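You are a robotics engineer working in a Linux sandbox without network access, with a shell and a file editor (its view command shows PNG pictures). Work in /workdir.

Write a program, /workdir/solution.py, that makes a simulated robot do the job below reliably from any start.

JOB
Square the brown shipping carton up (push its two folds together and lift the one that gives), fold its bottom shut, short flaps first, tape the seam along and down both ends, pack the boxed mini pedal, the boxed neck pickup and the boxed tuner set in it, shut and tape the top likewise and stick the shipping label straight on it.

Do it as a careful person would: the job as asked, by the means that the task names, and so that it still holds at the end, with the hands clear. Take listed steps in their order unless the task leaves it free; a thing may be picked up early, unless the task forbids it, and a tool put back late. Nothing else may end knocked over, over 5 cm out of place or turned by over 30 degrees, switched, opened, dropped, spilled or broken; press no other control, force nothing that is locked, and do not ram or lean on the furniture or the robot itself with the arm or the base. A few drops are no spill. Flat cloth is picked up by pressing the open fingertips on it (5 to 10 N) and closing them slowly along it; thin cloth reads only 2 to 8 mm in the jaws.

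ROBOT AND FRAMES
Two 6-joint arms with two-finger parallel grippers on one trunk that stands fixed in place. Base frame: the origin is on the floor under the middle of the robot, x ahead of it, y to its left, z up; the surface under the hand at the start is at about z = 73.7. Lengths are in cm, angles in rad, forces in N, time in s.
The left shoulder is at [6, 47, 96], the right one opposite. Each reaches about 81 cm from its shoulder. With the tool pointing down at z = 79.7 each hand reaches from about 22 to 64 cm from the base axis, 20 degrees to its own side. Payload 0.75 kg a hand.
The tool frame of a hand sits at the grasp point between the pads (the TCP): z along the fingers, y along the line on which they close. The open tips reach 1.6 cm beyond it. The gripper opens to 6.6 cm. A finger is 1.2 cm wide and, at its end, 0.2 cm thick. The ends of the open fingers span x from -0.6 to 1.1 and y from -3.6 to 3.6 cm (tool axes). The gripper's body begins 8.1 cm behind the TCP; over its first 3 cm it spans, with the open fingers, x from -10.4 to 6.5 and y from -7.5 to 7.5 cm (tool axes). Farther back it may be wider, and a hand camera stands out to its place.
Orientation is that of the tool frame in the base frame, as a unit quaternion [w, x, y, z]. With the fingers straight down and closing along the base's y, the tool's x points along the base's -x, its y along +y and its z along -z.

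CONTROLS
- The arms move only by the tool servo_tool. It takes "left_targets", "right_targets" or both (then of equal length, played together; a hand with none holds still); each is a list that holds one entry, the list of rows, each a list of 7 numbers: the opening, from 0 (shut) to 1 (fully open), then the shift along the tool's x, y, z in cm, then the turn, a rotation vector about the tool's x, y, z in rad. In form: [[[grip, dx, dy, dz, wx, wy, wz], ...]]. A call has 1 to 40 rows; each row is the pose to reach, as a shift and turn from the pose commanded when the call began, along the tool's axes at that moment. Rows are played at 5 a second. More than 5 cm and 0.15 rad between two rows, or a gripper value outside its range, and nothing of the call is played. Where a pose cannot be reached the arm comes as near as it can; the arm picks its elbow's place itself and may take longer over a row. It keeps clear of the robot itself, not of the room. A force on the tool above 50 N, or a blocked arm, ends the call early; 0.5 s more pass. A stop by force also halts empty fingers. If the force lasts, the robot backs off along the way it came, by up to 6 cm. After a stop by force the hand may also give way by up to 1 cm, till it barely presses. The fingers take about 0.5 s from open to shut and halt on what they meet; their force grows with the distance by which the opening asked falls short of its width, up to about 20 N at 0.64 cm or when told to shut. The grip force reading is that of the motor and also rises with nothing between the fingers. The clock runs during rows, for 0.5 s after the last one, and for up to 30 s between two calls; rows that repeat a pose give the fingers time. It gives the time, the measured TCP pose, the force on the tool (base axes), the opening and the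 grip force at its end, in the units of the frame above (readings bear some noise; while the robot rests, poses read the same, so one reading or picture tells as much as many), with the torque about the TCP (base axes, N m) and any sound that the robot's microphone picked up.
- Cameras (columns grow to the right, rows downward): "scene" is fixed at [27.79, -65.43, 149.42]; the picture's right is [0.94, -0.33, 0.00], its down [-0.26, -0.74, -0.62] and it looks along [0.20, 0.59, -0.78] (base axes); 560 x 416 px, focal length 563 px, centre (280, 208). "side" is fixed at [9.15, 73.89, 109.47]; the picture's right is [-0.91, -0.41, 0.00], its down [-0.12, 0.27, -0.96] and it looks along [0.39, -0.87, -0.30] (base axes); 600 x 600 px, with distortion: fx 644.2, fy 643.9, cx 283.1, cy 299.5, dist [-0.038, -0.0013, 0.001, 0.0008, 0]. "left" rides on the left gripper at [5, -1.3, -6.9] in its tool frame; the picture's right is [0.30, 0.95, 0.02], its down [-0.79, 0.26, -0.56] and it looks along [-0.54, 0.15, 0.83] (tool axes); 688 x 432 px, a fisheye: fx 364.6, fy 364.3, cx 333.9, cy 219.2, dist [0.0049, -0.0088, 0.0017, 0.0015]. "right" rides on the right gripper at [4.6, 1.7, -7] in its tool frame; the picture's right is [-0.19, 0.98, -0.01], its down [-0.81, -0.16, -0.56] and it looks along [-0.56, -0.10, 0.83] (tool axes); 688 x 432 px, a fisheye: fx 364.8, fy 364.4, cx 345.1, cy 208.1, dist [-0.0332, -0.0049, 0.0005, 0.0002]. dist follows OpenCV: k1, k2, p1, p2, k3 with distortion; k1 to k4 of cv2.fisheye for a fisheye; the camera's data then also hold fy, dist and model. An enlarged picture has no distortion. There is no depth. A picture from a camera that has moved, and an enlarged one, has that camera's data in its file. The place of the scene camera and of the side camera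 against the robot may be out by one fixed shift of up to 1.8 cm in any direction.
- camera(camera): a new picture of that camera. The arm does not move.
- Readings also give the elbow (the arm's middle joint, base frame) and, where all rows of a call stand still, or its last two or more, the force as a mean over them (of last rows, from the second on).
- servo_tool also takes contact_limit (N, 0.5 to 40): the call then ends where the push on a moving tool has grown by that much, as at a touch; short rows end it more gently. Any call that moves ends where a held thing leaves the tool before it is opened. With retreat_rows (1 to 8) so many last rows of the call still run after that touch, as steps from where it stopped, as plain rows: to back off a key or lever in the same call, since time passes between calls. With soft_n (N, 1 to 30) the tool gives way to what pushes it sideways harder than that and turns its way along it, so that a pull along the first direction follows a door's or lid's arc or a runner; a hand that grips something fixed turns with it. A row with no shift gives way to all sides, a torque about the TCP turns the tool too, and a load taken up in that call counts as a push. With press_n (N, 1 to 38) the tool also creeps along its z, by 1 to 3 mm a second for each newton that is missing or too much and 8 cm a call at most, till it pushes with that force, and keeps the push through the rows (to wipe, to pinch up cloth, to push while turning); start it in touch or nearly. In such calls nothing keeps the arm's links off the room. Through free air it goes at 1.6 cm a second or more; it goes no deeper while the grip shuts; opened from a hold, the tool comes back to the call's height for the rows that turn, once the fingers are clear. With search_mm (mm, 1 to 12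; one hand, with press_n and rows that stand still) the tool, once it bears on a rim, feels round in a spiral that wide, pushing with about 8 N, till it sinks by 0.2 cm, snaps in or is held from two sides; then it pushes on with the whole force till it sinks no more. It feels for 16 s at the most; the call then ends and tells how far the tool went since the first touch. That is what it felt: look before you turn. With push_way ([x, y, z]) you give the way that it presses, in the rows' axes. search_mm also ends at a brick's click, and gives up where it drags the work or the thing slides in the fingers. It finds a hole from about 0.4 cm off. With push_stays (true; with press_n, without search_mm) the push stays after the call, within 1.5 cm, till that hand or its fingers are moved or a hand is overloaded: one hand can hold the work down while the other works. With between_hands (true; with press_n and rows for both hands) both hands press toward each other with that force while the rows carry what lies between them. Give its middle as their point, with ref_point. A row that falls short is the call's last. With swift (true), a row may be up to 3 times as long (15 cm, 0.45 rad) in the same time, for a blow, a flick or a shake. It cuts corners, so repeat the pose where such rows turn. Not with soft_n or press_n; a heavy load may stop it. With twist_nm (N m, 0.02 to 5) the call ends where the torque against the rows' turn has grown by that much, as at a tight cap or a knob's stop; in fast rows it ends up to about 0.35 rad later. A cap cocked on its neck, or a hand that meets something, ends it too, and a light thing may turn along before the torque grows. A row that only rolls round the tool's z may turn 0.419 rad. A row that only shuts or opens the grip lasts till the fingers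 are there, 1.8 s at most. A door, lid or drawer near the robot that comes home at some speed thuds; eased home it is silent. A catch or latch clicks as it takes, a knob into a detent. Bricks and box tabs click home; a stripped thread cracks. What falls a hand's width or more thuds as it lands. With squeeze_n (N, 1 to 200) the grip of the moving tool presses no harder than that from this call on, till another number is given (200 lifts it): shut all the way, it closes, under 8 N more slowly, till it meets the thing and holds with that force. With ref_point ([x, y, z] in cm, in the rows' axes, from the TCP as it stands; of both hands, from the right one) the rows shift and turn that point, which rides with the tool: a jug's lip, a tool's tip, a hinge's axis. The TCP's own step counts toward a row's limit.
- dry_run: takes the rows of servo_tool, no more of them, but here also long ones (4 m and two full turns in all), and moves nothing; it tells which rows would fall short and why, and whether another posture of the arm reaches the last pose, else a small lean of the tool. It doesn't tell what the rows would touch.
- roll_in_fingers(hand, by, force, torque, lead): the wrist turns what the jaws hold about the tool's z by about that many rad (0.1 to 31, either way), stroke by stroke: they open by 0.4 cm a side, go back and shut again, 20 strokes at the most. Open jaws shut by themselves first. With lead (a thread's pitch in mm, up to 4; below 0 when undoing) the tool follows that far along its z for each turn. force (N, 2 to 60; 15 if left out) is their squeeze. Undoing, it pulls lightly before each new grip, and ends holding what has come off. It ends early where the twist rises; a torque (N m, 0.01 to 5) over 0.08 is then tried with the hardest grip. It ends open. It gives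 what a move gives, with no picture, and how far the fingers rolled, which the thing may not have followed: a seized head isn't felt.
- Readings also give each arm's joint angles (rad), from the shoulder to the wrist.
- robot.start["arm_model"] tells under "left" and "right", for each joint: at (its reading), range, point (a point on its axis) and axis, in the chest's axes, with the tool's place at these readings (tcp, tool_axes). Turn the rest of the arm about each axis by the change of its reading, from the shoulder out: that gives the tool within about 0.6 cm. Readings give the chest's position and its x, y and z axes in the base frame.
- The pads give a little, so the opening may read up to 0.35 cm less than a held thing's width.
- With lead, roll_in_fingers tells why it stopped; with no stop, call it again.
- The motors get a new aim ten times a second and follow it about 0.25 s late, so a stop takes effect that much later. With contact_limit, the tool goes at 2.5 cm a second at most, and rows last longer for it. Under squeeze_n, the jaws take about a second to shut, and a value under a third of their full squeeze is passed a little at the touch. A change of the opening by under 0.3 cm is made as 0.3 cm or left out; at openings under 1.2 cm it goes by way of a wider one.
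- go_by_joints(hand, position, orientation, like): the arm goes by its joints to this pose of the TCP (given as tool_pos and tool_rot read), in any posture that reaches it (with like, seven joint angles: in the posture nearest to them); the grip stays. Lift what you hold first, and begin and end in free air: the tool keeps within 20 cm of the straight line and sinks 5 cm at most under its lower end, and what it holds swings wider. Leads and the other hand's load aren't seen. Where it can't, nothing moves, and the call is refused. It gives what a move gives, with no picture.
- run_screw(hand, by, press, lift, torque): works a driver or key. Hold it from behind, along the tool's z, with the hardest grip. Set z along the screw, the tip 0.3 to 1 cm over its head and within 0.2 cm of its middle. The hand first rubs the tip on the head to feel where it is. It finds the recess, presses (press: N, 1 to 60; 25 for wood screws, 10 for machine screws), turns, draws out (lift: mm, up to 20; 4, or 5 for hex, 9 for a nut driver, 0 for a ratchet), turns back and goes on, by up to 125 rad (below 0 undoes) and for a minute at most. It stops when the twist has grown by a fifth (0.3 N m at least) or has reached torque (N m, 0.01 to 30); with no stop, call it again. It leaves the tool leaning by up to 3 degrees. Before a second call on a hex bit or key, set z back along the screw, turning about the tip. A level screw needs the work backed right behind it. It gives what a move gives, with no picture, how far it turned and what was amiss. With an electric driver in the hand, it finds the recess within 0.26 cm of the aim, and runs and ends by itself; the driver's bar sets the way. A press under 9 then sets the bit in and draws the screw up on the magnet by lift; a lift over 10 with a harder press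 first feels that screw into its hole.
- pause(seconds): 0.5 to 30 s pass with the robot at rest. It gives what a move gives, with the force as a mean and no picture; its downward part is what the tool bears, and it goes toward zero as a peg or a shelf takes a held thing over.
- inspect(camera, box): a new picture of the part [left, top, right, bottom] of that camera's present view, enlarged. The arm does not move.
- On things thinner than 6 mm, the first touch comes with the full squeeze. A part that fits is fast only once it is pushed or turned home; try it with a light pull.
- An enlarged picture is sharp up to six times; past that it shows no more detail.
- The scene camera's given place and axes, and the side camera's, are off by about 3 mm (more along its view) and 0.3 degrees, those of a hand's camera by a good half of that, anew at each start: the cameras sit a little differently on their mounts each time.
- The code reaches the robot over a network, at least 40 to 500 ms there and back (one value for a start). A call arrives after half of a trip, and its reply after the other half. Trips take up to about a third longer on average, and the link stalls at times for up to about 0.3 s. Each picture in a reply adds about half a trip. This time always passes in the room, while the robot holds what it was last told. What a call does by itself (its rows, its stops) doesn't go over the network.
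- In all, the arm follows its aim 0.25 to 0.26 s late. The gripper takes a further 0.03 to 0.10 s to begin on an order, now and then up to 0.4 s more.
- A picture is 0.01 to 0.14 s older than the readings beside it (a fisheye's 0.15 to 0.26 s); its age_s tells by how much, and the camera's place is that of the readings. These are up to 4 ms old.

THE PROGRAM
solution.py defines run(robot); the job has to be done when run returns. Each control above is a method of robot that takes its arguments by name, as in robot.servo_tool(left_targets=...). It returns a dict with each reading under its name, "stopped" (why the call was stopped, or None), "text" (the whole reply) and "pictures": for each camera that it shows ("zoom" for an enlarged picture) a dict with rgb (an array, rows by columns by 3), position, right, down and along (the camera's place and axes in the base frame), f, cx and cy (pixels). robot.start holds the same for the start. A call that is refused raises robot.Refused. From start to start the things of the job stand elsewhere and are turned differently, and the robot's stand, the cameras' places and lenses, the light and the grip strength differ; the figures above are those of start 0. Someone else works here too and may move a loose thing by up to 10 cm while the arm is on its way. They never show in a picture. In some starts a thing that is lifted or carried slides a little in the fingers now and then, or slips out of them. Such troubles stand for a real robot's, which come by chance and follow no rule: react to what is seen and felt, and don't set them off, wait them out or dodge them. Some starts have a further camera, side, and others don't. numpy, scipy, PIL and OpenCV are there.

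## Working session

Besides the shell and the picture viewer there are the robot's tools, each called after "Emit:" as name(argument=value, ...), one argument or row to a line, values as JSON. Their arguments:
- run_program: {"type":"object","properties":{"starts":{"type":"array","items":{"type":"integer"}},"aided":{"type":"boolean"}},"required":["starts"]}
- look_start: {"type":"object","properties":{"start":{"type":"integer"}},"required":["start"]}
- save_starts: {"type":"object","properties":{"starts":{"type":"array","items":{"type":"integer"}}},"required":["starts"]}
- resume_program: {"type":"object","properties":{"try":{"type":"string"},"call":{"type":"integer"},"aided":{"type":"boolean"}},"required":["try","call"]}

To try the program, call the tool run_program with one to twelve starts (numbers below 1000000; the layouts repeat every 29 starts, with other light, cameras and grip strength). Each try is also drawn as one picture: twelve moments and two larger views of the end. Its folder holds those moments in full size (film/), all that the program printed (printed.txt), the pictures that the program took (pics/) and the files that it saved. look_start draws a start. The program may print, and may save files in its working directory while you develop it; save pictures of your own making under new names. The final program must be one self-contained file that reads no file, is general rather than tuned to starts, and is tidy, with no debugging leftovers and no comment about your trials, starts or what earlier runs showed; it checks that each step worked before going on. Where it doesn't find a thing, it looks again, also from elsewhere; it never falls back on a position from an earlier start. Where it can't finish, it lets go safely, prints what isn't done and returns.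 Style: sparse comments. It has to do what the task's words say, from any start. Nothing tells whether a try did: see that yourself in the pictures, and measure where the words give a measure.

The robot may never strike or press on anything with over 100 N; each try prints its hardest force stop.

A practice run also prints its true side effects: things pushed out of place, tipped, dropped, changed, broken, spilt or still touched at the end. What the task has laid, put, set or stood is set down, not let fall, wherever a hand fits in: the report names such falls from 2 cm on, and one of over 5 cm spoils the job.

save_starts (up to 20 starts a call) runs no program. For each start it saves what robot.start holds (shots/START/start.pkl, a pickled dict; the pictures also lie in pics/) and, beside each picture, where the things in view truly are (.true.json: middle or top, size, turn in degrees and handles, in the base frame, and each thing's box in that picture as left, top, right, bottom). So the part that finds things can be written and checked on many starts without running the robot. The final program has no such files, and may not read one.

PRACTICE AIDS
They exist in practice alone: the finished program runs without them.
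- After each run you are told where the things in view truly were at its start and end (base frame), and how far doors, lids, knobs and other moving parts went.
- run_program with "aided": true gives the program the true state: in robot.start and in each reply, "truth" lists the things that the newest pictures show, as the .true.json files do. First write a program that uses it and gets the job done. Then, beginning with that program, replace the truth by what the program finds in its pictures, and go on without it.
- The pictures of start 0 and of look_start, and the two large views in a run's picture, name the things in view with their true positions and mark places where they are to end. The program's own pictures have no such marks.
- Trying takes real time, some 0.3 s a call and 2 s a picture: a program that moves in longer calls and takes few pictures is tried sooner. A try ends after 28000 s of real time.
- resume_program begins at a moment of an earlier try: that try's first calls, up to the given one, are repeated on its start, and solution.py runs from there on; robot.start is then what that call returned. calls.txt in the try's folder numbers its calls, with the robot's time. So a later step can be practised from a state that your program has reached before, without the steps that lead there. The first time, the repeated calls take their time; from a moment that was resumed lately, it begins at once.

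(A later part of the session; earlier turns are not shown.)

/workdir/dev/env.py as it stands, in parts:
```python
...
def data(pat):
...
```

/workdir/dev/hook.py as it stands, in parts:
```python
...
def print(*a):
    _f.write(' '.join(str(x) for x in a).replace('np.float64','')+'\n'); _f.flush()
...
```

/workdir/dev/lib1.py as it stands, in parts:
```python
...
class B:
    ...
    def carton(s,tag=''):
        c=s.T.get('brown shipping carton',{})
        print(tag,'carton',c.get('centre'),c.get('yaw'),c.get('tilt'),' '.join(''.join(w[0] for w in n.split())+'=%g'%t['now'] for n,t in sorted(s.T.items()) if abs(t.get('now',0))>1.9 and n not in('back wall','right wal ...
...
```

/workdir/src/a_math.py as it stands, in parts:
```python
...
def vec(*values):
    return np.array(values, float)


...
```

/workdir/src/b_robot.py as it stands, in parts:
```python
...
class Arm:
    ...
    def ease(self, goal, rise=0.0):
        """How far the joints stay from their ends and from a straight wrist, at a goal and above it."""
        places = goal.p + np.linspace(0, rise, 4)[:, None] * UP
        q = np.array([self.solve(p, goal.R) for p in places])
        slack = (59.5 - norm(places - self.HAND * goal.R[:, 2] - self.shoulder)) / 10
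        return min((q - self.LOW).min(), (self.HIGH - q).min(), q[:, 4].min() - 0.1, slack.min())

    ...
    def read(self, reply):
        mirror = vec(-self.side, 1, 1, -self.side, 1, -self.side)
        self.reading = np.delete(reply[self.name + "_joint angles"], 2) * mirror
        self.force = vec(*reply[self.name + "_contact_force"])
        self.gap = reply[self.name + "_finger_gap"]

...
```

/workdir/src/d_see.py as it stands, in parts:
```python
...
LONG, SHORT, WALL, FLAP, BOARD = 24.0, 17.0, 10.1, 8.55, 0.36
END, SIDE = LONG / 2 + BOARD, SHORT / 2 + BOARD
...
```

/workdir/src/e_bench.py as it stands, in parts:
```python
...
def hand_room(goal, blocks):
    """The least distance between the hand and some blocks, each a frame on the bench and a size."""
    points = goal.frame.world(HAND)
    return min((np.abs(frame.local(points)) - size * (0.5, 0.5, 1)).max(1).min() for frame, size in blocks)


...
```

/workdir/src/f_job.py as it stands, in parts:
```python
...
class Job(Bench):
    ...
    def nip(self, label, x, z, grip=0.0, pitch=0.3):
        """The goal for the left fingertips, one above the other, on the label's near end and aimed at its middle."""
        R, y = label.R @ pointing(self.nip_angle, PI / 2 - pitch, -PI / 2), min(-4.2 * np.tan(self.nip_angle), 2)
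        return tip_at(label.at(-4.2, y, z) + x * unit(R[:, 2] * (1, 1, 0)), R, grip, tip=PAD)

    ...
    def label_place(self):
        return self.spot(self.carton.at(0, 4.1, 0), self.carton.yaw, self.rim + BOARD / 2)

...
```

```bash
cd /workdir && sed -n 1,400p src/f_job.py
```

```text
# ---------------------------------------------------------------- the job

HANGING = Rz(-PI / 2) @ Ry(PI / 2 + 0.17)  # canted, so that a push on the roller keeps the handle against the hand
CARRIED = vec(50, -34, 31, -1.9, PI / 2)
JAWS = 6.6
PACKING_GRASP = (0.43, 0, -0.5)
ANY_GRASP = sorted(product(np.arange(0, 0.71, 0.1), (0, -0.2, 0.2), (-0.5, -2, 1.5, -3.3, 3)),
                   key=lambda grasp: np.abs(grasp) @ (1, 4, 0.25))


def hinged(hinge, degrees, radius, lift):
    """A point over a flap that is folded inward from upright: its distance from the middle, and its height."""
    a = rad(degrees)
    return vec(hinge - radius * np.sin(a) + lift * np.cos(a), radius * np.cos(a) + lift * np.sin(a))


class Job(Bench):
    HOME, PACKING, SHELF, TAPING_YAW = vec(41, -6), vec(38, -3), vec(42, 24), -0.42

    def __init__(self, robot):
        super().__init__(robot)
        self.floor, self.held_gun, self.trim, self.nip_angle = {}, None, np.zeros(3), 0.0

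    def steps(self):
        return [("finding the things", self.survey), ("making room", self.clear_bench),
                ("squaring the carton up", self.square_up), ("folding the bottom shut", self.fold_shut),
                ("taping the bottom", self.seal), ("turning the carton over", self.turn_over),
                ("packing the three boxes", self.pack), ("folding the top shut", self.fold_shut),
                ("taping the top", self.seal), ("sticking the label on", self.stick_label)]

    def achieve(self, action, check=None, tries=3):
        """Repeats an action till it runs through, or, given a check, till that shows it has worked."""
        reason = "it did not come out right"
        for _ in range(tries):
            try:
                action()
                if not check:
                    return
            except Failed as trouble:
                reason = str(trouble)
                print("Setback:", reason)
                self.withdraw()
            if check and check():
                return
        raise Failed(reason)

    def withdraw(self):
        """Backs both hands off the work and puts back what they still hold."""
        for arm in self.arms:
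            if arm.gap < 1:
                arm.unload()
        self.move({arm: Goal(arm.aim.p - 3 * arm.aim.R[:, 2] + UP, push=NO_PUSH) for arm in self.arms}, 6.0)
        if self.left.origin:
            self.set_down(self.left.origin)
        if self.right.origin:
            self.put_gun_back()

    def let_go(self, arm, rise, grip=1.0):
        arm.unload()
        self.move({arm: Goal(grip=grip, push=NO_PUSH)}, hold=2)
        self.move({arm: Goal(arm.aim.p + rise * UP)}, 10.0)

    def rest(self):
        self.travel(self.both(self.aside))

    def feel(self, goals, depth=2.0):
        """Lowers the fingertips from their goals till they touch; gives the height that each arm reads there."""
        heights, lags = {}, {arm: [] for arm in goals}
        for step in np.arange(0, depth, 0.2):
            moving = [arm for arm in goals if arm not in heights]
            self.move({arm: goals[arm]._replace(p=goals[arm].p - step * UP) for arm in moving}, 3.0)
            for arm in moving:
                lags[arm].append(arm.lag[2])
                if arm.lag[2] < min(max(lags[arm][-4:]) - 0.3, -0.25):
                    heights[arm] = arm.tip[2]
            if len(heights) == len(goals):
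                return {arm: heights[arm] for arm in goals}
        raise Failed("the fingers felt nothing")

    # ------------------------------------------------------------ the three boxes

    def box_grasp(self, name, packing, frame=None):
        """The first grasp across a box, by tilt, sideways lean and place along it, that the left hand has room for."""
        frame, size = frame or self.boxes[name], self.sizes[name]
        blocks = [(self.spot(self.label.at(3.2, 0, 0), self.label.yaw), FEEDER),
                  (self.spot(self.label.p, self.label.yaw), LABEL + FEEDER * UP)]
        blocks += [(self.spot(box.p, box.yaw), self.sizes[other] - 1.3) for other, box in self.boxes.items() if other != name]
        if self.posture:
            blocks.append((self.carton, vec(2 * END, 2 * SIDE, WALL + FLAP)))
        elif packing:
            blocks.append((self.spot(self.PACKING), vec(2 * SIDE, 2 * END, WALL + FLAP) + 2))

        def ease(goal):
            return min(self.left.ease(goal, 9), 0.1 * hand_room(goal, blocks) - 0.03)

        for tilt, sideways, along in [PACKING_GRASP] if packing else ANY_GRASP:
            goal = max((tip_at(frame.p + R @ vec(along, 0, size[2] / 2 - 2.4), R @ Rx(sideways) @ pointing(0, tilt), 1.0)
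                        for R in (frame.R, frame.R @ Rz(PI))), key=ease)
            if ease(goal) > (0.06 if packing and not self.posture else 0.02):
                return goal

    def take_box(self, name, packing):
        """Lifts a box; gives its frame in the tool's axes."""
        arm, size = self.left, self.sizes[name]
        shape, goal = box_shape(size), self.box_grasp(name, packing)
        if not goal:
            raise Failed(f"the {name} is out of reach")
        frame = self.confirm(name, arm, goal.shifted(5 * UP), shape, self.boxes[name])
        frame, trim = self.spot(frame.p, frame.yaw, size[2] / 2), arm.lag
        goal = Goal(*frame.then(self.boxes[name].relative(goal.frame))).shifted(trim)
        self.move({arm: goal.shifted(1.4 * UP)}, 6.0)
        if arm.lag[2] < trim[2] - 0.5 or not self.move({arm: goal}, 6.0):
            raise Failed(f"a finger landed on the {name}")
        self.move({arm: Goal(grip=0.0)}, hold=4, squeeze_n=14)
        if abs(arm.gap - size[1]) > 0.7:
            self.let_go(arm, 5)
            raise Failed(f"the fingers missed the {name}")
        up = unit(UP @ arm.now.R * (1, 0, 1))
        held = Frame(arm.now.frame.local(frame.p) * (1, 0, 1), np.c_[np.cross(Y, up), Y, up])
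        arm.weight, arm.load, arm.origin = 1.5, held.world(shape.lines[:, 0]), goal
        self.move({arm: goal.shifted(7 * UP)}, 8.0, hold=2)
        return self.see_held(name, arm, [self.look(arm)], shape, held, 0.02)

    @staticmethod
    def holding(frame, held, push=NO_PUSH):
        """The goal that brings a held thing to a frame."""
        R = frame.R @ held.R.T
        return Goal(frame.p - R @ held.p, R, None, push)

    def set_down(self, goal):
        self.travel({self.left: goal.shifted(2.5 * UP)})
        self.move({self.left: goal}, 4.0)
        self.let_go(self.left, 6)

    def needed_room(self):
        """Points of the bench that the carton and the hands are going to pass over."""
        turning = [self.spot(self.HOME, a).at(r, 0, 0) for a in np.arange(0, 2 * PI, 0.1) for r in (5, 10, 14, 17.5)]
        room = [turning, self.spot(self.PACKING).world(outline(-SIDE - 1, SIDE + 1, -END, END + 1))]
        if not self.posture:
            board = level_grid(np.linspace(-14, 14, 15), np.linspace(-29, 12, 15), 0.0).reshape(-1, 3)
            room += [self.between(self.carton, self.opening_place(), u).world(np.r_[board, outline(-2.5, 2.5, 12, 16.5)])
                     for u in (0.5, 0.75, 1)]
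        return np.concatenate(room)

    def in_the_way(self, name):
        room = gaps_to(self.boxes[name], self.sizes[name], self.needed_room()).min()
        return room < 0.7 or (not self.box_grasp(name, True) and self.box_grasp(name, False))

    def clear_bench(self):
        for name in sorted(BOXES, key=lambda name: -self.boxes[name].p[0]):
            if self.in_the_way(name):
                self.achieve(lambda: self.park(name), tries=4)

    def neighbours(self, name):
        """Points of the things that a box must not be set on or pushed against."""
        points = [box_shape(self.sizes[other]).placed(box).points() for other, box in self.boxes.items() if other != name]
        carton = outline(-END, END, -SIDE, SIDE) if self.posture else outline(-12, 12, -28, 11)
        return np.concatenate([self.label.world(FEEDER_OUTLINE), self.carton.world(carton), *points])

    def rake(self, name):
        """Presses the fingertips on a box that cannot be grasped, and slides it to where it can."""
        def press(frame, z, force):
            return tip_at(self.spot(frame.p, 0, size[2] + z).p, arm.upright(start.p), 0.0, -force * UP)

        def cost(path):
            pushed = sum((gaps_to(frame, size, others) < 0.3).sum() for frame in path)
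            return len(path) + pushed + 0.1 * norm(path[-1].p[:2] - self.SHELF)

        arm, start, size = self.left, self.boxes[name], self.sizes[name]
        others = np.concatenate([self.neighbours(name)] + 20 * [self.label.world(FEEDER_OUTLINE)])
        paths = [[Frame(start.p + d * Rz(heading) @ X, start.R) for d in range(2, reach, 2)]
                 for reach, heading in product((7, 11, 15, 19), np.arange(0, 2 * PI, 0.3))]
        for *_, before, end in sorted(paths, key=cost):
            if self.edge.local(end.p)[0] > 3 and self.box_grasp(name, False, before) and self.box_grasp(name, False, end):
                self.travel({arm: press(start, 2, 0)})
                self.move({arm: [press(start, 0.4, 0), press(start, 0.1, 5), press(end, 0.1, 5), press(end, 4, 0)]}, 4.0)
                self.boxes[name] = end
                return

    def park(self, name):
        """Moves a box to a bare part of the bench from where it is easy to pack."""
        self.see_box(name)
        if not self.box_grasp(name, False):
            self.rake(name)
            self.see_box(name)
        size, taken = self.sizes[name], np.r_[self.needed_room(), self.neighbours(name)]

        def cost(place):
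            overhang = 1 - self.edge.local(place.world(rectangle(-0.5, 0.5, -0.5, 0.5) * size))[:, 0].min()
            crowding = 2.5 - gaps_to(place, size, taken).min(), 0.8 - gaps_to(place, size, self.clutter).min(), overhang
            return np.clip(crowding, 0, 9) @ (10, 40, 10) + 0.05 * norm(place.p[:2] - self.SHELF)

        places = sorted((self.spot((x, y), yaw, size[2] / 2) for x in range(24, 64) for y in range(16, 50, 2)
                         for yaw in np.arange(-2.0, 1.2, 0.22)), key=cost)
        held = self.take_box(name, False)
        for place in places[:600]:
            goal = self.holding(place, held)
            if self.left.ease(goal, 6) > 0.03 and self.box_grasp(name, True, place):
                self.set_down(goal)
                self.boxes[name] = place
                return
        raise Failed(f"there is no room for the {name}")

    def stow(self, name, turn, route):
        """Takes a box into the carton; the route gives its middle's distance across the carton, and its height."""
        def at(y, z):
            return self.holding(Frame(self.carton.at(0, y, z), self.carton.R @ turn), held)

        arm = self.left
        if name == "mini pedal":
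            self.shove()
        if not self.box_grasp(name, True):
            self.park(name)
            self.see_box(name)
        held, shape = self.take_box(name, True), box_shape(self.sizes[name])
        if not self.carton_unmoved(self.right):
            raise Failed("the carton has moved")
        held = self.see_held(name, arm, self.glance({arm: at(*route[0])}), shape, held, 0.02)
        self.move({arm: [at(*step) for step in route[:3]]}, 8.0)
        self.move({arm: [at(*step).shifted(arm.lag) for step in route[3:]]}, 4.0)
        seated = arm.now.frame.then(find_held([self.look(arm)], shape, arm.now.frame, held, 0.02).frame)
        if self.carton.local(seated.p)[2] > route[-1][1] + 1:
            self.move({arm: [at(*step) for step in route[2::-1]]}, 8.0)
            raise Failed(f"the {name} did not go all the way in")
        arm.unload()
        room_to_settle = 1.3 * turn[2, 1] * self.carton.R @ turn @ Y
        self.move({arm: [Goal(grip=min(1.0, (self.sizes[name][1] + 1.4) / JAWS)), Goal(arm.aim.p + room_to_settle)]}, 3.0, hold=3)
        self.move({arm: [Goal(arm.aim.p + 3 * self.carton.R @ turn @ UP), at(route[2][0], 23)]}, 8.0)

    def see_packed(self, name, place):
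        near, shape = self.carton.then(place), box_shape(self.sizes[name])
        for turn, tilt in ((0, 0.45), (0.5, 0.4), (-0.3, 0.5)):
            views = self.glance({self.left: gaze(near.p, self.carton.yaw + turn, tilt, 34)})
            sighting = best(track(views, shape, Frame(near.p + x * self.carton.R[:, 0], near.R)) for x in range(-4, 5))
            if sighting.support > 0.2:
                self.boxes[name] = sighting.frame
                return

    def ready_to_pack(self):
        self.see_carton((UPRIGHT, OPEN, self.carton.yaw))
        self.position(self.PACKING, -PI / 2, 2)

    def shove(self):
        """Pushes the first box up against the near wall, which the right hand backs from outside."""
        def inside(y, z, force=0.0):
            R = self.carton.R @ Rx(0.08 * y) @ pointing(0, 0.3)
            return tip_at(self.carton.at(0, y, z), R, 0.0, -force * self.carton.R[:, 1], PAD)

        def outside(x, gap, force=0.0):
            R = self.carton.R @ pointing(PI / 2, 0.72)
            return tip_at(self.carton.at(x, -SIDE - gap, 9.3), R, 1.0, force * self.carton.R[:, 1])

        left, right = self.arms
        pushing = ((-0.2, 2.8), (-1.0, 2.8), (-1.2, 2.8), (-3.7, 2.8, 2.5), (-2.4, 3.5))
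        backing = ((16, 2), (2, 2), (2, 0.5), (2, 0.3, 2.5), (2, 2), (16, 2))
        self.travel({left: inside(-0.2, 8), right: outside(16, 2)})
        self.move({left: [inside(*step) for step in pushing], right: [outside(*step) for step in backing]}, 6.0)
        self.move({left: inside(-2.4, 22)}, 10.0)
        self.ready_to_pack()

    def put_in(self, name, turn, *route):
        def packed():
            return gaps_to(self.carton, vec(LONG, SHORT), self.boxes[name].p) == 0

        def put():
            self.ready_to_pack()
            self.see_box(name)
            if not packed():
                self.stow(name, turn, route)
            self.see_packed(name, Frame(vec(0, *route[-1]), turn))

        self.achieve(put, packed, tries=5)

    def pack(self):
        """The boxes go in the middle, where they leave room to bend the short flaps down."""
        self.put_in("neck pickup", Rx(-0.4), (-4, 24), (-4, 15), (-4, 9), (-4.2, 6), (-4.2, 3.4))
        self.put_in("mini pedal", Rz(PI / 2), (1.5, 23), (1.5, 19), (2.7, 15), (2.7, 8), (3.7, 7.5), (3.2, 7.5), (3.2, 2.4))
        self.put_in("tuner set", Rz(PI / 2), (1.5, 23), (1.5, 19), (2.3, 15), (2.3, 6.4))
        self.see_carton((UPRIGHT, OPEN, -PI / 2))

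    # ------------------------------------------------------------ squaring up

    def opening_place(self):
        """A place for the flat carton that is near the robot, where the arms push hardest."""
        others = np.concatenate([self.gun.world(GUN_OUTLINE), self.label.world(FEEDER_OUTLINE)])

        def cost(place):
            x, y = np.concatenate([self.between(self.carton, place, u).local(others) for u in (0.33, 0.66, 1)]).T[:2]
            fingers = np.minimum(4 - np.abs(x), 27 - np.abs(y + 8.5))
            board = np.minimum(15 - np.abs(x), 22 - np.abs(y + 8.5))
            return place.p[0] + 0.3 * place.p[1] + 15 * abs(place.yaw) + np.maximum(fingers, board).clip(0).sum()

        return min((self.spot((x, y), yaw) for x in range(36, 44, 2) for y in range(-12, 4)
                    for yaw in (-0.15, 0, 0.15)), key=cost)

    def drag(self, flat, target):
        """Presses both hands on the flat carton and slides it."""
        def press(u, z, force):
            places = self.both(lambda s: self.between(flat, target, u).at(0, 9 * s, z - 0.2 * s))
            return {arm: tip_at(p, arm.upright(p), 0.0, -force * UP) for arm, p in places.items()}

        self.travel(press(0, 3, 0))
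        self.follow([press(0, 1.2, 0)] + [press(u, 1.1, 3) for u in np.linspace(0, 1, 5)] + [press(1, 4, 0)], 6.0)
        self.carton = target

    def poke(self, arm, frame, y, z, force=(0, 0), tilt=0.3):
        """The goal for the edge of the shut fingertips, used like a chisel on a fold."""
        p, R = frame.at(0, y, z + self.floor[arm]), frame.R @ Rx(-arm.side * tilt)
        forward = np.clip((norm(p + 21.6 * R[:, 2] - arm.shoulder) - 56.5) / 13, 0, 0.4)
        return tip_at(p, R @ pointing(0, forward), 0.0, frame.R @ vec(0, *force), vec(0, -0.2 * arm.side, 1.6))

    def folds(self, frame, angle, force=0.0, slack=0.0):
        """Goals for both hands on the two folds of the carton when it has opened by an angle."""
        lean = np.interp(angle, [55, 93], [0.3, 0.76])
        y, z = -LONG / 2 - SHORT * np.cos(rad(angle)), BOARD + SHORT * np.sin(rad(angle))
        push = force * unit(vec(LONG / 2 - y, -z))
        return {self.left: self.poke(self.left, frame, LONG / 2 + slack, 0.3, (-push[0], 0), lean),
                self.right: self.poke(self.right, frame, y - slack, z, push, min(lean, 0.55))}

    def seat_on_folds(self, flat, nudge):
        """Sets the fingertips level with the two creases; a little higher or lower, the carton stays flat."""
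        def beside(z):
            return {self.left: self.poke(self.left, flat, 13.3, z), self.right: self.poke(self.right, flat, -30.3, z)}

        self.floor = dict.fromkeys(self.arms, 0.0)
        self.travel(beside(2))
        felt = self.feel(beside(0.7))
        if max(abs(z - self.table) for z in felt.values()) > 0.65:
            return False
        for (arm, z), extra in zip(felt.items(), nudge):
            self.floor[arm] = z - self.table - 0.06 - 0.6 * abs(arm.aim.R[2, 0]) + extra
        wanted = self.folds(flat, 2)
        for _ in range(4):
            self.follow([self.folds(flat, 2, slack=1.2), self.folds(flat, 2, slack=0.3), self.folds(flat, 2, 3)], 2.5)
            errors = {arm: wanted[arm].p[2] - arm.now.p[2] for arm in self.arms}
            if max(map(abs, errors.values())) < 0.08:
                break
            self.move(self.folds(flat, 2, slack=1.0), 2.5)
            self.floor = {arm: self.floor[arm] + np.clip(errors[arm], -0.3, 0.3) for arm in self.arms}
        return abs(self.span() - 41.35) < 0.7

    def span(self):
        return norm(self.left.tip - self.right.tip)

    def open_tube(self):
        """Pushes the two folds together and lifts the right one; gives the carton's frame."""
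        for nudge in ((0, 0), (-0.08, 0.08), (0.06, 0.1), (0, -0.1), (-0.1, 0), (0.1, 0), (0, 0.18), (0, 0)):
            flat, place = self.see_flat(), self.opening_place()
            if norm(flat.p - place.p) + 15 * abs(flat.yaw - place.yaw) > 3:
                self.drag(flat, place)
                flat = self.see_flat()
            if self.seat_on_folds(flat, nudge):
                self.follow([self.folds(self.between(flat, place, u), 2, 5) for u in np.linspace(0, 1, 4)], 6.0)
                self.carton, flat, most = place, place, 640 / (place.p[0] - 6 + 29 * abs(place.yaw))
                steps = ((9, 7), (9, 13), (11, most), (20, 9), (35, 6))
                if (all(self.move(self.folds(flat, *step), 3.5) and self.span() > 38.6 for step in steps)
                        and self.span() < 40.2):
                    return flat
                self.follow([self.folds(flat, 6, 4), self.folds(flat, 2, 3)], 5.0)
            self.move(self.folds(flat, 2, slack=1.5), 4.0)
        raise Failed("the carton would not open")

    def erect(self):
        """Opens the carton and bends the tube past square, so that it stays when it springs back."""
        flat = self.open_tube()
        home = self.spot((36, max(self.gun.world(GUN_OUTLINE)[:, 1].max() + 17, -17)))
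        self.follow([self.folds(flat, angle, 6) for angle in (45, 55)]
                    + [self.folds(home, angle, 6) for angle in (55, 68, 80, 93)], 6.0)

        def corner(angle, force):
            return self.poke(self.right, home, -LONG / 2 - SHORT * np.cos(rad(angle)),
                             BOARD + SHORT * np.sin(rad(angle)), (0, -force), 0.45)

        self.move({self.right: corner(96, 15)}, 4.0)
        self.move({self.left: [self.poke(self.left, home, y, z, tilt=0.76)
                               for y, z in ((12.7, 0.6), (15, 8), (28, 16))]}, 10.0)
        self.move({self.right: [corner(*step) for step in ((103, 14), (111, 12), (120, 10), (128, 9), (135, 9))]},
                  6.0, hold=25)
        self.move({self.right: [corner(angle, 5) for angle in (130, 118, 106, 95, 87)]}, 6.0)
        self.move({self.right: [self.poke(self.right, home, y, z, tilt=0.55) for y, z in ((-13.5, 19.5), (-20, 24))]}, 8.0)
        self.carton, self.posture = home, LYING

    def square_up(self):
        def stands():
            self.see_carton((LYING, OPEN, 0), (INVERTED, OPEN, -PI / 2))
            return self.posture == INVERTED

        self.achieve(self.erect)
        self.see_carton((LYING, OPEN, 0))
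        self.achieve(self.stand_up, stands)

    # ------------------------------------------------------------ turning the carton

    def clasp(self, frame, roll, half, force=0.0):
        """Goals for two open hands that hold the carton between their fingertips, which grip only if set square."""
        tilt = PI / 2 - 0.12 * np.cos(roll)
        return self.both(lambda s: tip_at(frame.at(0, s * half, 0), frame.R @ Ry(roll) @ pointing(-s * PI / 2, tilt),
                                          0.6, -s * force * frame.R[:, 1]))

    def carry_carton(self, route, half):
```

```bash
cd /workdir && cat dev/env.py; cat dev/e.py; cat dev/hook.py; cat mk.py; cat dev/sub.py; cat brief.sh out.sh
```

```text
import glob,sys,os,json
RES=None; ROB=object()
for _n in sorted(glob.glob('src/*.py')): exec(compile(open(_n).read(),_n,'exec'))
exec(open('dev/hook.py').read().replace("_f=open('out.txt','w')\ndef print","def _print").replace('Arm.between=between',''))
def data(pat):
    for f in sorted(f for p in pat.split() for f in glob.glob('runs/'+p+'.pkl')):
        d=loads(pickle.load(open(f,'rb'))); T.clear(); T.update(d['T'])
        for v in d['views']:
            if not hasattr(v,'gap'): v.gap=6.6
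            v.maps={}
        if not hasattr(d['views'][0].arm,'white'):
            k=f.split('/')[1]; k=k if glob.glob('runs/'+k+'/*survey.pkl') else sorted(glob.glob('runs/*_'+k[4:]+'/*survey.pkl'))[-1].split('/')[1]
            if k not in WH: sv=loads(pickle.load(open(glob.glob('runs/'+k+'/*survey.pkl')[0],'rb')))['views']; WH[k]={c:white_point([v for v in sv if v.arm and v.arm.name==c]) for c in('left','right')}
            for v in d['views']:
                if v.arm: v.arm.white=WH[k][v.arm.name]
        yield f[5:-4].replace('_start','s').replace('/d_',' '),d
SURVEYS='040_start0/*survey 056*/*survey 075*/*survey'
WH={}
def draw(v,shape=None,h=300):
    im=cv2.resize(v.rgb,None,fx=2,fy=2)
    if shape is not None:
        P=shape.points(); ok=v.shows(P)&~shape.hides(P,v.p)
        for x,y in v.project(P[ok]): cv2.circle(im,(int(2*x+1),int(2*y+1)),3,(0,255,255),-1)
    return cv2.resize(im[::-1,::-1] if v.arm else im,(int(h*1.6),h),interpolation=cv2.INTER_AREA)
def sheet(ims,c=3):
    ims=ims+[0*ims[0]]*(-len(ims)%c); cv2.imwrite('m.png',np.vstack([np.hstack(ims[i:i+c]) for i in range(0,len(ims),c)])[...,::-1])

def views_of(run,*ns):
    f=open(glob.glob('runs/'+run.replace('s','_start'))[0]+'/views.pkl','rb'); out=[]
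    while True:
        try: n,b=pickle.load(f)
        except EOFError: return out
        if not ns: out.append(n)
        elif ns[0]<=n<=ns[-1]: v,t=loads(b); v.rgb=cv2.imdecode(v.rgb,1); T.clear(); T.update(t); out.append(v)
run=go
import pickle, zlib, time, builtins, traceback
np.set_printoptions(precision=2,suppress=True,linewidth=200)
_f=open('out.txt','w')
def print(*a):
    _f.write(' '.join(str(x) for x in a).replace('np.float64','')+'\n'); _f.flush()
T={}; MARKS={}
class Cnt:
    def __init__(s,r,n): s._r=r; s.n=n; s.Refused=r.Refused; s.start=r.start; s.last=r.start; s.heard=''; s.see(r.start)
    def see(s,r):
        for t in r.get('truth',[]): T[t['name'].replace('brown shipping carton ','')]=t
    def __getattr__(s,k):
        f=getattr(s._r,k)
        def g(**kw):
            s.n+=1
            try: r=f(**kw)
            except s.Refused as e: print('  REFUSED',k,str(e)[:200]); raise
            s.see(r)
            if 'clock' in r and 'left_tool_pos' in r:
                s.last=r; s.heard+=' '.join(l for l in r['text'].split('\n') if l.startswith('heard'))
                extra=[l[:170] for l in r['text'].split('\n') if not l.startswith(('left_','right_','clock','chest','left joints','right joints','stops so far','hardest','stopped','heard: rip','heard: snap'))]
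                if extra: print('  !',s.n,extra)
                if r['stopped']: print('  STOP',s.n,r['stopped'][15:85])
            return r
        return g
_between=Arm.between; _clip=[0]
def between(s,a,b,u,swing):
    if u==1:
        gp,gR=s.pose(s.limited(s.solve(b.p,b.R,s.bend))); d=norm(gp-b.p)+20*norm(rotvec(gR.T@b.R))
        if d>.3 and (b.grip!=1.0 or d>5) and _clip[0]!=ROB.n: _clip[0]=ROB.n; print('  CLIP',ROB.n,s.name,round(d,1),s.solve(b.p,b.R,s.bend))
        assert d<7 or b.grip==1.0
    return _between(s,a,b,u,swing)
Arm.between=between
class _P(pickle.Pickler):
    def persistent_id(s,o):
        if o is ROB: return 'ROB'
        if isinstance(o,type) and globals().get(o.__name__) is o and o.__module__==Arm.__module__: return o.__name__
class _U(pickle.Unpickler):
    def persistent_load(s,k): return globals().get(k)
def dumps(o):
    import io; f=io.BytesIO(); _P(f).dump(o); return zlib.compress(f.getvalue(),1)
def loads(b):
    import io; return _U(io.BytesIO(zlib.decompress(b))).load()
def mark(job,tag=''):
    MARKS[ROB.n]=dumps((job,T)); pickle.dump(MARKS,open('cl.pkl','wb')); print('== mark',tag,ROB.n,'t',ROB.last.get('clock'))
def begin(robot):
    global ROB
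    ROB=Cnt(robot,RES['n'] if RES else 0)
    if RES:
        job,t=loads(bytes.fromhex(RES['s'])); T.update({**t,**T}); return job
def ctruth(tag=''):
    c=T.get('brown shipping carton',{})
    print(tag,'carton',c.get('centre'),c.get('yaw'),c.get('tilt'),' '.join(''.join(w[0] for w in n.split())+'=%g'%round(t['now']) for n,t in sorted(T.items()) if abs(t.get('now',0))>1.9 and n not in('back wall','right wall')))
def ef(b): return ' '.join(f"{a.name[0]} lag={a.lag.round(1)} F={a.force.round()}" for a in b.arms)
def t_table(): return T['brown shipping carton']['foot_top_z'][0] if 'boxed mini pedal' not in T else T['boxed mini pedal']['foot_top_z'][0]
def t_flat(z):
    c=T['brown shipping carton']; return Frame(vec(*c['centre'][:2],z),Rz(rad(c['yaw']+90)))
def t_stand(z):
    f,k,l,r=[vec(*T[n]['centre']) for n in('brown shipping carton','back wall','left wall','right wall')]
    return Frame(vec(*((f+k)/2)[:2],z),Rz(np.arctan2(*(r-l)[1::-1])))
def t_gun(ref):
    g=T['red tape gun']; c=vec(*g['centre']); u=unit(vec(-9.35,-1.8,0)); w=unit(vec(*g['handles'][0])-c)
    R=rot(np.arange(0,6.283,.003)[:,None]*w)@rot(unit(np.cross(u,w)+1e-9)*np.arccos(np.clip(u@w,-1,1)))
    e=(np.degrees(np.arccos(np.clip(R[:,2,2],-1,1)))-g['tilt'])**2+wrap(np.degrees(np.arctan2(R[:,1,0],R[:,0,0]))-g['yaw'],360)**2*(1-R[:,2,0]**2)+.002*np.degrees(norm(rotvec(R.transpose(0,2,1)@ref)))**2
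    return Frame(c,R[e.argmin()])
DATA=[]
def record(j,kind,views):
    views=[copy(v) for v in views]
    for v in views: v.maps={}
    pickle.dump(dumps(dict(kind=kind,views=views,arms=j.arms,prior={k:getattr(j,k,None) for k in('carton','boxes','gun','held_gun','label','posture','flaps')},T=T,table=j.table,n=ROB.n)),open('d_%03d_%s.pkl'%(ROB.n,kind),'wb'))
def t_box(n,z):
    t=T['boxed '+n]; return Frame(vec(*t['centre']),Rz(rad(t['yaw'])))
def btruth(j):
    c=t_stand(j.table); c=j.spot(c.p,wrap(c.yaw+PI/2,PI)-PI/2)
    print(*[(n[:4],c.local(t_box(n,0).p).round(1).tolist(),round(np.degrees(wrap(t_box(n,0).yaw-c.yaw,PI/2))),T['boxed '+n]['tilt']) for n in BOXES])
ZS=[]
def zoom(j,cam,p,r):
    v=j.look(None if cam=='scene' else cam); c=v.project(p); s=r/norm(p-v.p)*v.focal[0]; h,w=v.rgb.shape[:2]
    z=ROB.inspect(camera=getattr(cam,'name',cam),box=[int(max(0,c[0]-s*1.4)),int(max(0,c[1]-s)),int(min(w,c[0]+s*1.4)),int(min(h,c[1]+s))])['pictures']['zoom']['rgb']
    ZS.append(cv2.resize(z if cam=='scene' else z[::-1,::-1],(392,280),interpolation=cv2.INTER_AREA)); L=ZS+[0*ZS[0]]*(-len(ZS)%4)
    cv2.imwrite('z.png',np.vstack([np.hstack(L[i:i+4]) for i in range(0,len(L),4)])[...,::-1])
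def trace(j):
    f=Body.play
    def play(s,*a,**k):
        r=f(s,*a,**k); c=T['brown shipping carton']
        if TR[0]: print(ROB.n,c['centre'],c['yaw'],c['tilt'],' '.join(''.join(w[0] for w in n.split())+'=%g'%round(t['now']) for n,t in sorted(T.items()) if abs(t.get('now',0))>4 and n not in('back wall','right wall')),*[a.lag.round(1) for a in s.arms])
        return r
    Body.play=play
TR=[1]

def t_label(): t=T['shipping label']; return Frame(vec(*t['centre']),Rz(rad(t['yaw']+90)))
LAST=[]; SUP=[]
def after(cls,name):
    def deco(g):
        f=getattr(cls,name)
        def w(s,*a,**k):
            r=f(s,*a,**k)
            try: g(s,r,*a)
            except KeyError: pass
            return r
        w.__name__=name; setattr(cls,name,w)
    return deco
def spy(name):
    f=globals()[name]
    def w(*a,**k):
        r=f(*a,**k); SUP.append(round(float(getattr(r,'support',r)),2)); return r
    globals()[name]=w
for _k in('track','find','find_carton','find_held','calibrate'): spy(_k)
def sup(n=2): r=sorted(SUP)[::-1][:n]; SUP.clear(); return r
def err(f,t,per=PI): return '%s %.1f'%((f.p-t.p).round(1),np.degrees(wrap(f.yaw-t.yaw,per)))
@after(Body,'look')
def _(s,r,*a):
    LAST.append(r); del LAST[:-18]; v=copy(r); v.maps={}; v.rgb=cv2.imencode('.jpg',r.rgb,[1,97])[1]; r.n=v.n=ROB.n
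    pickle.dump((ROB.n,dumps((v,T))),open('views.pkl','ab'))
@after(Bench,'take_stock')
def _(j,r,V):
    record(j,'survey',V); print('stock',r,SUP[0],SUP[-1]); sup()
    if r: print('  edge',j.edge.p.round(),round(j.edge.yaw,2)); print('  table',round(j.table-t_table(),2),err(j.carton,t_flat(j.table)),*[err(j.boxes[n],t_box(n,0)) for n in BOXES])
@after(Bench,'see_box')
def _(j,r,n): print(' see',ROB.n,n,sup(),j.boxes[n].p.round(),round(j.boxes[n].yaw,1),T and err(j.boxes[n],t_box(n,0)))
@after(Bench,'see_gun')
def _(j,r): print(' see gun',ROB.n,sup(),T and err(j.gun,t_gun(np.eye(3))))
@after(Bench,'see_label')
def _(j,r): print(' see label',ROB.n,sup(),T and err(j.label,t_label()))
@after(Bench,'see_flat')
def _(j,r): print(' see flat',ROB.n,sup(),r.p.round(),T and err(r,t_flat(j.table)))
@after(Bench,'confirm')
def _(j,r,w,a,h,s,f): print(' confirm',sup(),err(r,f))
@after(Bench,'see_held')
def _(j,r,w,a,V,s,h,p):
    print(' held',sup(),(r.p-h.p).round(1),rotvec(r.R@h.R.T))
    if 'label' in w: record(j,'heldlabel',V)
    if 'gun' in w: record(j,'heldgun',V); print('   roller err',T and t_gun(a.now.R@r.R).local(a.now.frame.then(r).world(ROLLER))-ROLLER,'piv %.2f pad %.1f'%(np.arctan2(r.R[2,0],-r.R[2,2]),r.local(PAD)[2]))
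@after(Bench,'see_carton')
def _(j,V,*a):
    k={LYING:'lying',INVERTED:'inv',ON_END:'end',UPRIGHT:'up'}[j.posture]; e=' bottom flap' if k=='inv' else ' top flap'
    if len(a)==1 and a[0][1] is SHUT: record(j,'shut',V)
    print(' see',k,ROB.n,sup(),j.carton.p[:2].round(1),round(j.carton.yaw,2),np.round(j.flaps),round(np.degrees(j.skew),1),T and ([round(T[q+e]['now']) for q in('left','back','right','front')],err(j.carton,(t_flat if k=='lying' else t_stand)(j.table))))
@after(Job,'taped')
def _(j,r): print(' taped',r,sup(),TP); TP.clear(); record(j,'ends',LAST[-2:])
@after(Job,'pack')
def _(j,r): btruth(j)
_wd=Job.withdraw
def withdraw(j): record(j,'fail',LAST[-4:]); print('   at',ROB.n,sup(3),ef(j.body),[a.gap for a in j.arms]); FAILS.append(1); assert len(FAILS)<=MAXFAIL; _wd(j)
Job.withdraw=withdraw; FAILS=[]; MAXFAIL=5
TP=[]; PEEK=[0]
def tape_report(j,top,s):
    h=ROB.heard; ROB.heard=''; n=j.right.now; t=''
    if PEEK[0] and T and s[2] not in(.85,.65) and (s[0]>0 or s[0]<-10): j.look(j.right); t='/%.1f'%top.local(t_gun(n.R@j.held_gun.R).world(ROLLER))[1]
    TP.append('%.1f'%top.local(n.frame.world(j.right.contact))[1]+t+'r'*('rip' in h)+'S'*('snap' in h))
@after(Job,'cut_tape')
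def _(j,r): print(' tape',*TP); TP.clear()
_leg=tape_leg
def tape_leg(v,e): r=_leg(v,e); TP.append(round(r,1)); return r
def go(robot,last=99):
  try:
    j=begin(robot) or Job(ROB); k0=getattr(j,'k',0)
    for k,(name,f) in list(enumerate(j.steps()))[k0:last+1]: f(); j.k=k+1; mark(j,name)
    if last>9:
        print(' labelled',sup()); j.rest()
        if T: c=t_stand(j.table); c=j.spot(c.p,wrap(c.yaw,PI)); l=t_label(); print('label',c.local(l.p),round(np.degrees(l.yaw-c.yaw),1))
  except Exception: print(traceback.format_exc()[-420:]); record(j,'fail',LAST[-4:])

@after(Job,'crease')
def _(j,r,*a): print(' crease',len(r)==2,[round(norm(a.push),1) for a in j.arms])
def tape_detail(j,top,s):
    h=ROB.heard; ROB.heard=''; a=j.right; n=a.now; j.look(a); g=t_gun(n.R@j.held_gun.R); c=t_stand(t_table()+j.rim+BOARD); c=Frame(c.p,Rz(top.yaw+wrap(c.yaw-top.yaw,PI)))
    R=c.R.T@g.R@(Rz(-PI/2)@Ry(PI/2)).T; ax=R[:,1]; sl=j.held_gun.relative(n.frame.relative(g)); e=' bottom flap' if j.posture==INVERTED else ' top flap'
    print(ROB.n,('%.1f %.1f %.2f'%s[:3]),*np.round(s[3] if len(s)>3 else ()).astype(int),'|',*top.local(n.frame.world(a.contact)).round(1),'|',*c.local(g.world(ROLLER)).round(1),'lean %.2f ax %d %d'%(np.arctan2(R[2,0],R[0,0]),*np.degrees(ax[[0,2]]).round()),'piv',*np.degrees(rotvec(sl.R)).round().astype(int),'c',*top.local(c.p)[:2].round(1),'r'*h.count('rip')+'S'*('snap' in h))
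def taper(j):
    arm,top,r=j.right,j.spot(j.carton.p,j.carton.yaw,j.rim+BOARD),ROLLER_RADIUS
    def roll(*steps,speed=4.0):
        j.move({arm:[j.rolling(top,*s) for s in steps]},speed); tape_detail(j,top,steps[-1])
    def press(x,y,az,tilt,grip,f=11):
        R=top.R@pointing(az,tilt); j.travel({j.left:tip_at(top.at(x,y,7),R,grip)})
        j.move({j.left:[tip_at(top.at(x,y,1.0),R,grip,-4*UP),tip_at(top.at(x,y,.8*np.sin(tilt)),R,grip,-f*UP)]},5.0)
    return arm,top,r,roll,press

@after(Job,'roll')
def _(j,r,*s): tape_report(j,j.top,s[-1])
@after(Bench,'track_shut_carton')
def _(j,r,V): print(' track',sup(1),T and j.carton.local(t_stand(j.table).p)[:2].round(1))

_play=Body.play; WATCH=[]
def play(s,*a,**k):
    r=_play(s,*a,**k)
    if WATCH and T: WATCH[-1]()
    return r
Body.play=play
def watch(name):
    def deco(g):
        f=getattr(Job,name)
        def w(j,*a,**k):
            WATCH.append(lambda:print(' w',name,ROB.n,*g(j,*a)))
            try: return f(j,*a,**k)
            finally: WATCH.pop()
        w.__name__=name; setattr(Job,name,w)
    return deco
@after(Bench,'carton_unmoved')
def _(j,r,a): print(' see unmoved',r,round(j.lookouts[a][1],2),round(j.carton_support(LAST[-1]),2))

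@after(Job,'see_packed')
def _(j,r,n,p): print(' see centre',n,sup(),j.carton.local(j.boxes[n].p).round(1),T and j.carton.local(t_box(n,0).p).round(1))
@after(Job,'grip_gun')
def _(j,r): print(' grip',ROB.n,'rise %.2f'%(j.gun.p[2]-j.table-3.05),'pad',j.gun.local(j.right.now.frame.world(PAD)).round(2),j.right.gap)
@after(Job,'seat_on_folds')
def _(j,r,f,n): print(' seat',ROB.n,r,n,np.round([j.floor[a] for a in j.arms],2),'span %.2f'%j.span(),f.p[:2].round(),j.opening_place().p[:2],round(j.opening_place().yaw,2))
@after(Job,'aim_label')
def _(j,r): print(' aim',T and j.carton.local(t_stand(j.table).p)[:2].round(1),T and j.carton.local(t_label().p).round(1),j.carton.local(r.p).round(1))
import sys,pickle,glob,os
res=None; open('solution.py','w').write('def run(robot): pass')
src=''.join(open(f).read() for f in sorted(glob.glob('src/*.py')))
if sys.argv[1:]==['final']: open('solution.py','w').write(src.rstrip()+'\n'); sys.exit()
if len(sys.argv)>2 and 's' in sys.argv[1] and '_' not in sys.argv[1]: sys.argv[1]=sys.argv[1].replace('s','_start')
if len(sys.argv)>2:
    a=sys.argv[1]; d=glob.glob('runs/%03d_*'%int(a) if a.isdigit() else 'runs/'+a)[0]; n=int(sys.argv[2])
    cl=pickle.load(open(d+'/cl.pkl','rb')); res={'n':n,'s':cl[n].hex()}
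open('solution.py','w').write('RES=%r\n'%res+src+open('dev/hook.py').read()+open('dev/e.py').read())
import re,sys
def replace(path,name,new):
    s=open(path).read()
    m=re.search(r'^( *)(@\w+\n *)?(def|class) '+name+r'\b.*\n',s,re.M); ind=len(m.group(1))
    e=re.compile(r'^ {0,%d}\S'%ind,re.M).search(s,m.end()); end=e.start() if e else len(s)
    s=s[:m.start()]+(new.strip('\n')+('\n\n' if ind else '\n\n\n') if new else '')+s[end:]
    open(path,'w').write(s)
def swap(path,a,b,n=1):
    s=open(path).read(); assert s.count(a)>=1 and (n==0 or s.count(a)==n),(s.count(a),a); open(path,'w').write(s.replace(a,b))
J='src/f_job.py'; B='src/b_robot.py'; C='src/c_view.py'; D='src/d_see.py'; H='dev/hook.py'; A='src/a_math.py'
N='src/e_bench.py'
#!/bin/bash
N=${1:-$(basename $(ls -d runs/* | tail -1) | cut -d_ -f1)}
for d in runs/${N}_*; do echo "# $d $(grep '== mark' $d/out.txt | awk '{printf "%s ",$(NF-2)}')"; grep -vE '^(== mark| see| confirm| held|   roller|  edge|  table|stock True| crease True| tape$| tape | w | track|[0-9]+ )' $d/out.txt | cut -c1-150 | head -${2:-22}; done
#!/bin/bash
D=$(ls -d runs/* | tail -1); N=$(basename $D | cut -d_ -f1)
for d in runs/${N}_*; do echo "# $d"; cut -c1-${2:-170} $d/out.txt | head -${1:-45}; done
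```

```bash
cd /workdir && cat > /tmp/a.py <<'E'
exec(open('dev/env.py').read())
seen=set()
angs=np.arange(-0.8,0.3,0.1)
print(angs)
for name,d in data('14[0-9]*/*heldlabel 151*/*heldlabel 13[3-9]*/*heldlabel'):
    s=int(name.split()[0].split('s')[1])
    if s%29 in seen and s%29!=24: continue
    seen.add(s%29)
    j=Job.__new__(Job); j.left,j.right=j.arms=d['arms']; j.table=d['table']
    for k,v in d['prior'].items(): setattr(j,k,v)
    arm=j.left; rows=[]
    for a in angs:
        j.nip_angle=a
        goals=j.nip(j.label,0,0),j.nip(j.label,-4,1)
        room=min(hand_room(g,[(j.carton,vec(2*END,2*SIDE,WALL+1))]) for g in goals)
        e=min(arm.ease(g,8) for g in goals)
        P=j.label_place()
        lay=[j.nip(P,1.2,9),j.nip(P,0.1,1.2,0,0.45),j.nip(P,-4,2,0,.45),j.nip(P,-10,8,0,.45)]
        rows.append((room,e,min(arm.ease(g) for g in lay),min(0.15,0.05*room,e)-0.05*abs(a)))
    r=np.array(rows); k=r[:,3].argmax()
    print(name.split()[0],s%29,j.label.p[:2].round(),round(j.label.yaw,2),'carton',j.carton.p[:2].round(),round(j.carton.yaw,2),'angle %.1f'%angs[k],r[k,:3].round(2))
    if r[k,2]<0.15 or r[k,0]<1.5 or r[k,1]<0.05: print('   room',r[:,0].round(1)); print('   ease',r[:,1].round(2)); print('   lay ',r[:,2].round(2))
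E
python3 /tmp/a.py
```

```text
[-0.8 -0.7 -0.6 -0.5 -0.4 -0.3 -0.2 -0.1 -0.   0.1  0.2]
140s30 1 [66. 15.] -0.07 carton [42. -6.] -0.42 angle -0.0 [7.52 0.31 0.55]
140s33 4 [60.  8.] 0.23 carton [42. -7.] -0.46 angle -0.6 [3.83 0.35 0.3 ]
140s34 5 [58. 22.] 0.11 carton [41. -6.] -0.45 angle -0.0 [6.58 0.43 0.57]
140s35 6 [62.  8.] -0.08 carton [42. -7.] -0.47 angle -0.2 [3.71 0.33 0.45]
140s38 9 [62. 12.] -0.04 carton [41. -6.] -0.43 angle -0.1 [4.27 0.39 0.52]
140s40 11 [59. 15.] -0.04 carton [42. -7.] -0.47 angle -0.0 [5.06 0.41 0.55]
140s46 17 [58. 14.] 0.66 carton [42. -6.] -0.49 angle -0.8 [2.03 0.42 0.51]
140s48 19 [59. 23.] 0.12 carton [42. -6.] -0.45 angle -0.0 [7.43 0.47 0.56]
146s58 0 [55. 27.] 0.05 carton [42. -7.] -0.44 angle -0.0 [12.66  0.56  0.56]
146s60 2 [62. 20.] 0.27 carton [42. -7.] -0.46 angle -0.1 [4.02 0.37 0.51]
146s61 3 [60. 22.] 0.49 carton [42. -7.] -0.46 angle -0.2 [3.96 0.39 0.42]
146s65 7 [57. 27.] 0.1 carton [42. -5.] -0.41 angle -0.0 [10.57  0.57  0.52]
146s66 8 [62. 32.] 0.39 carton [41. -5.] -0.41 angle -0.0 [9.66 0.44 0.54]
146s68 10 [56. 15.] -0.44 carton [42. -7.] -0.44 angle -0.0 [10.74  0.17  0.54]
146s70 12 [68. 16.] 0.42 carton [42. -7.] -0.46 angle -0.3 [3.99 0.22 0.37]
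146s71 13 [67. 20.] -0.5 carton [42. -7.] -0.43 angle -0.1 [22.13  0.34  0.49]
146s72 14 [52. 21.] 0.11 carton [41. -5.] -0.4 angle -0.0 [4.18 0.52 0.56]
146s73 15 [65. 21.] -0.29 carton [42. -6.] -0.44 angle -0.0 [17.08  0.15  0.58]
151s24 24 [58.  8.] 0.13 carton [42. -6.] -0.42 angle -0.5 [ 3.41  0.39 -0.09]
   room [ 6.3  5.5  4.6  3.4  1.8 -0.  -1.7 -2.3 -2.5 -2.9 -3.8]
   ease [-0.09  0.08  0.29  0.39  0.37  0.34  0.3   0.26  0.21  0.14  0.06]
   lay  [ 0.49  0.45  0.18 -0.09  0.16  0.44  0.48  0.54  0.57  0.53  0.47]
151s50 21 [68. 15.] 0.66 carton [42. -7.] -0.48 angle -0.6 [3.98 0.25 0.36]
151s53 24 [58.  8.] 0.13 carton [42. -7.] -0.44 angle -0.5 [ 4.2   0.4  -0.08]
   room [ 7.2  6.3  5.5  4.2  2.6  0.8 -0.8 -1.8 -2.4 -2.5 -3. ]
   ease [-0.09  0.08  0.29  0.4   0.38  0.35  0.31  0.27  0.21  0.15  0.07]
   lay  [ 0.47  0.43  0.2  -0.08  0.16  0.42  0.46  0.52  0.55  0.51  0.45]
151s54 25 [65. 12.] 0.27 carton [42. -7.] -0.48 angle -0.3 [2.92 0.25 0.31]
151s55 26 [62.  5.] -0.56 carton [41. -6.] -0.42 angle 0.1 [3.94 0.3  0.52]
151s56 27 [62. 12.] 0.48 carton [42. -6.] -0.42 angle -0.6 [3.72 0.34 0.2 ]
151s57 28 [59. 13.] -0.28 carton [41. -7.] -0.43 angle -0.0 [7.31 0.41 0.55]
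151s82 24 [58.  8.] 0.14 carton [42. -7.] -0.47 angle -0.5 [3.77 0.39 0.02]
   room [ 7.   6.1  5.3  3.8  2.2  0.4 -1.1 -1.9 -2.5 -2.5 -3.2]
   ease [-0.1   0.09  0.3   0.39  0.37  0.34  0.3   0.25  0.2   0.14  0.06]
   lay  [0.49 0.44 0.3  0.02 0.06 0.36 0.44 0.5  0.55 0.51 0.47]
```

```bash
cd /workdir && for s in 24 53 56 82; do echo "# $s"; grep -E 'see flat|seat|mark (making|squaring|finding)' runs/151_start$s/out.txt | cut -c1-130; done; for d in runs/146_* runs/151_* runs/140_*; do echo -n "$(basename $d | cut -d_ -f2):$(grep -c ' seat ' $d/out.txt) "; done
```

```text
# 24
== mark finding the things 27 t 28.0
== mark making room 71 t 135.8
 see flat 75 [0.33] [ 39. -18.  73.] [ 0.2 -0.1  0. ] 0.1
 see flat 81 [0.28] [36. -7. 73.] [-0.1 -0.2  0. ] 0.1
 seat 95 False (0, 0) [0.06 0.26] span 43.00 [36. -7.] [ 36. -12.] 0.0
 see flat 100 [0.31] [36. -7. 73.] [-0.1 -0.1  0. ] 1.2
 see flat 106 [0.31] [ 36. -12.  73.] [-0.1 -0.1  0. ] 0.7
 seat 121 False (-0.08, 0.08) [-0.35  0.31] span 43.19 [ 36. -12.] [ 36. -12.] 0.0
 see flat 126 [0.27] [ 36. -12.  73.] [-0.  -0.2  0. ] 0.0
 seat 136 True (0.06, 0.1) [0.1  0.17] span 41.23 [ 36. -12.] [ 36. -12.] 0.0
== mark squaring the carton up 167 t 307.0
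# 53
== mark finding the things 27 t 25.1
== mark making room 71 t 126.6
 see flat 75 [0.29] [ 39. -18.  73.] [ 0.  -0.2  0. ] 0.7
 see flat 81 [0.31] [ 39. -17.  73.] [ 0.1 -0.3  0. ] -0.3
 seat 98 False (0, 0) [-1.04 -0.24] span 42.43 [ 39. -17.] [36. -9.] 0.0
 see flat 103 [0.3] [ 39. -16.  73.] [ 0.2 -0.3  0. ] -0.2
 see flat 109 [0.26] [ 38. -14.  73.] [ 0.1 -0.3  0. ] 0.3
 seat 120 True (-0.08, 0.08) [-0.23 -0.24] span 41.17 [ 38. -14.] [ 36. -12.] 0.0
== mark squaring the carton up 151 t 266.3
# 56
== mark finding the things 27 t 26.4
== mark making room 56 t 117.5
 see flat 60 [0.26] [40. -8. 74.] [0.2 0.1 0. ] -0.1
 see flat 66 [0.29] [36. -2. 74.] [0.  0.1 0. ] 1.1
 seat 80 False (0, 0) [0.06 0.33] span 42.93 [36. -2.] [36. -9.] 0.0
 see flat 85 [0.28] [36. -2. 74.] [ 0. -0.  0.] 0.6
 see flat 91 [0.3] [36. -9. 74.] [-0.1  0.3  0. ] 0.4
 seat 101 True (-0.08, 0.08) [-0.17  0.63] span 41.27 [36. -9.] [36. -9.] 0.0
== mark squaring the carton up 132 t 253.3
# 82
== mark finding the things 27 t 27.5
== mark making room 71 t 134.2
 see flat 75 [0.29] [ 39. -18.  73.] [ 0.  -0.2  0. ] 0.5
 see flat 81 [0.26] [36. -9. 73.] [-0.1 -0.   0. ] 0.4
 seat 90 True (0, 0) [0.08 0.12] span 41.22 [36. -9.] [ 36. -12.] 0.0
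== mark squaring the carton up 121 t 241.0
start58:0 start60:0 start61:0 start65:0 start66:0 start68:0 start70:0 start71:0 start72:0 start73:0 start24:3 start50:1 start53:2 start54:1 start55:1 start56:2 start57:1 start82:1 start30:0 start31:0 start33:0 start34:0 start35:0 start38:0 start40:0 start46:0 start48:0 start75:0 
```

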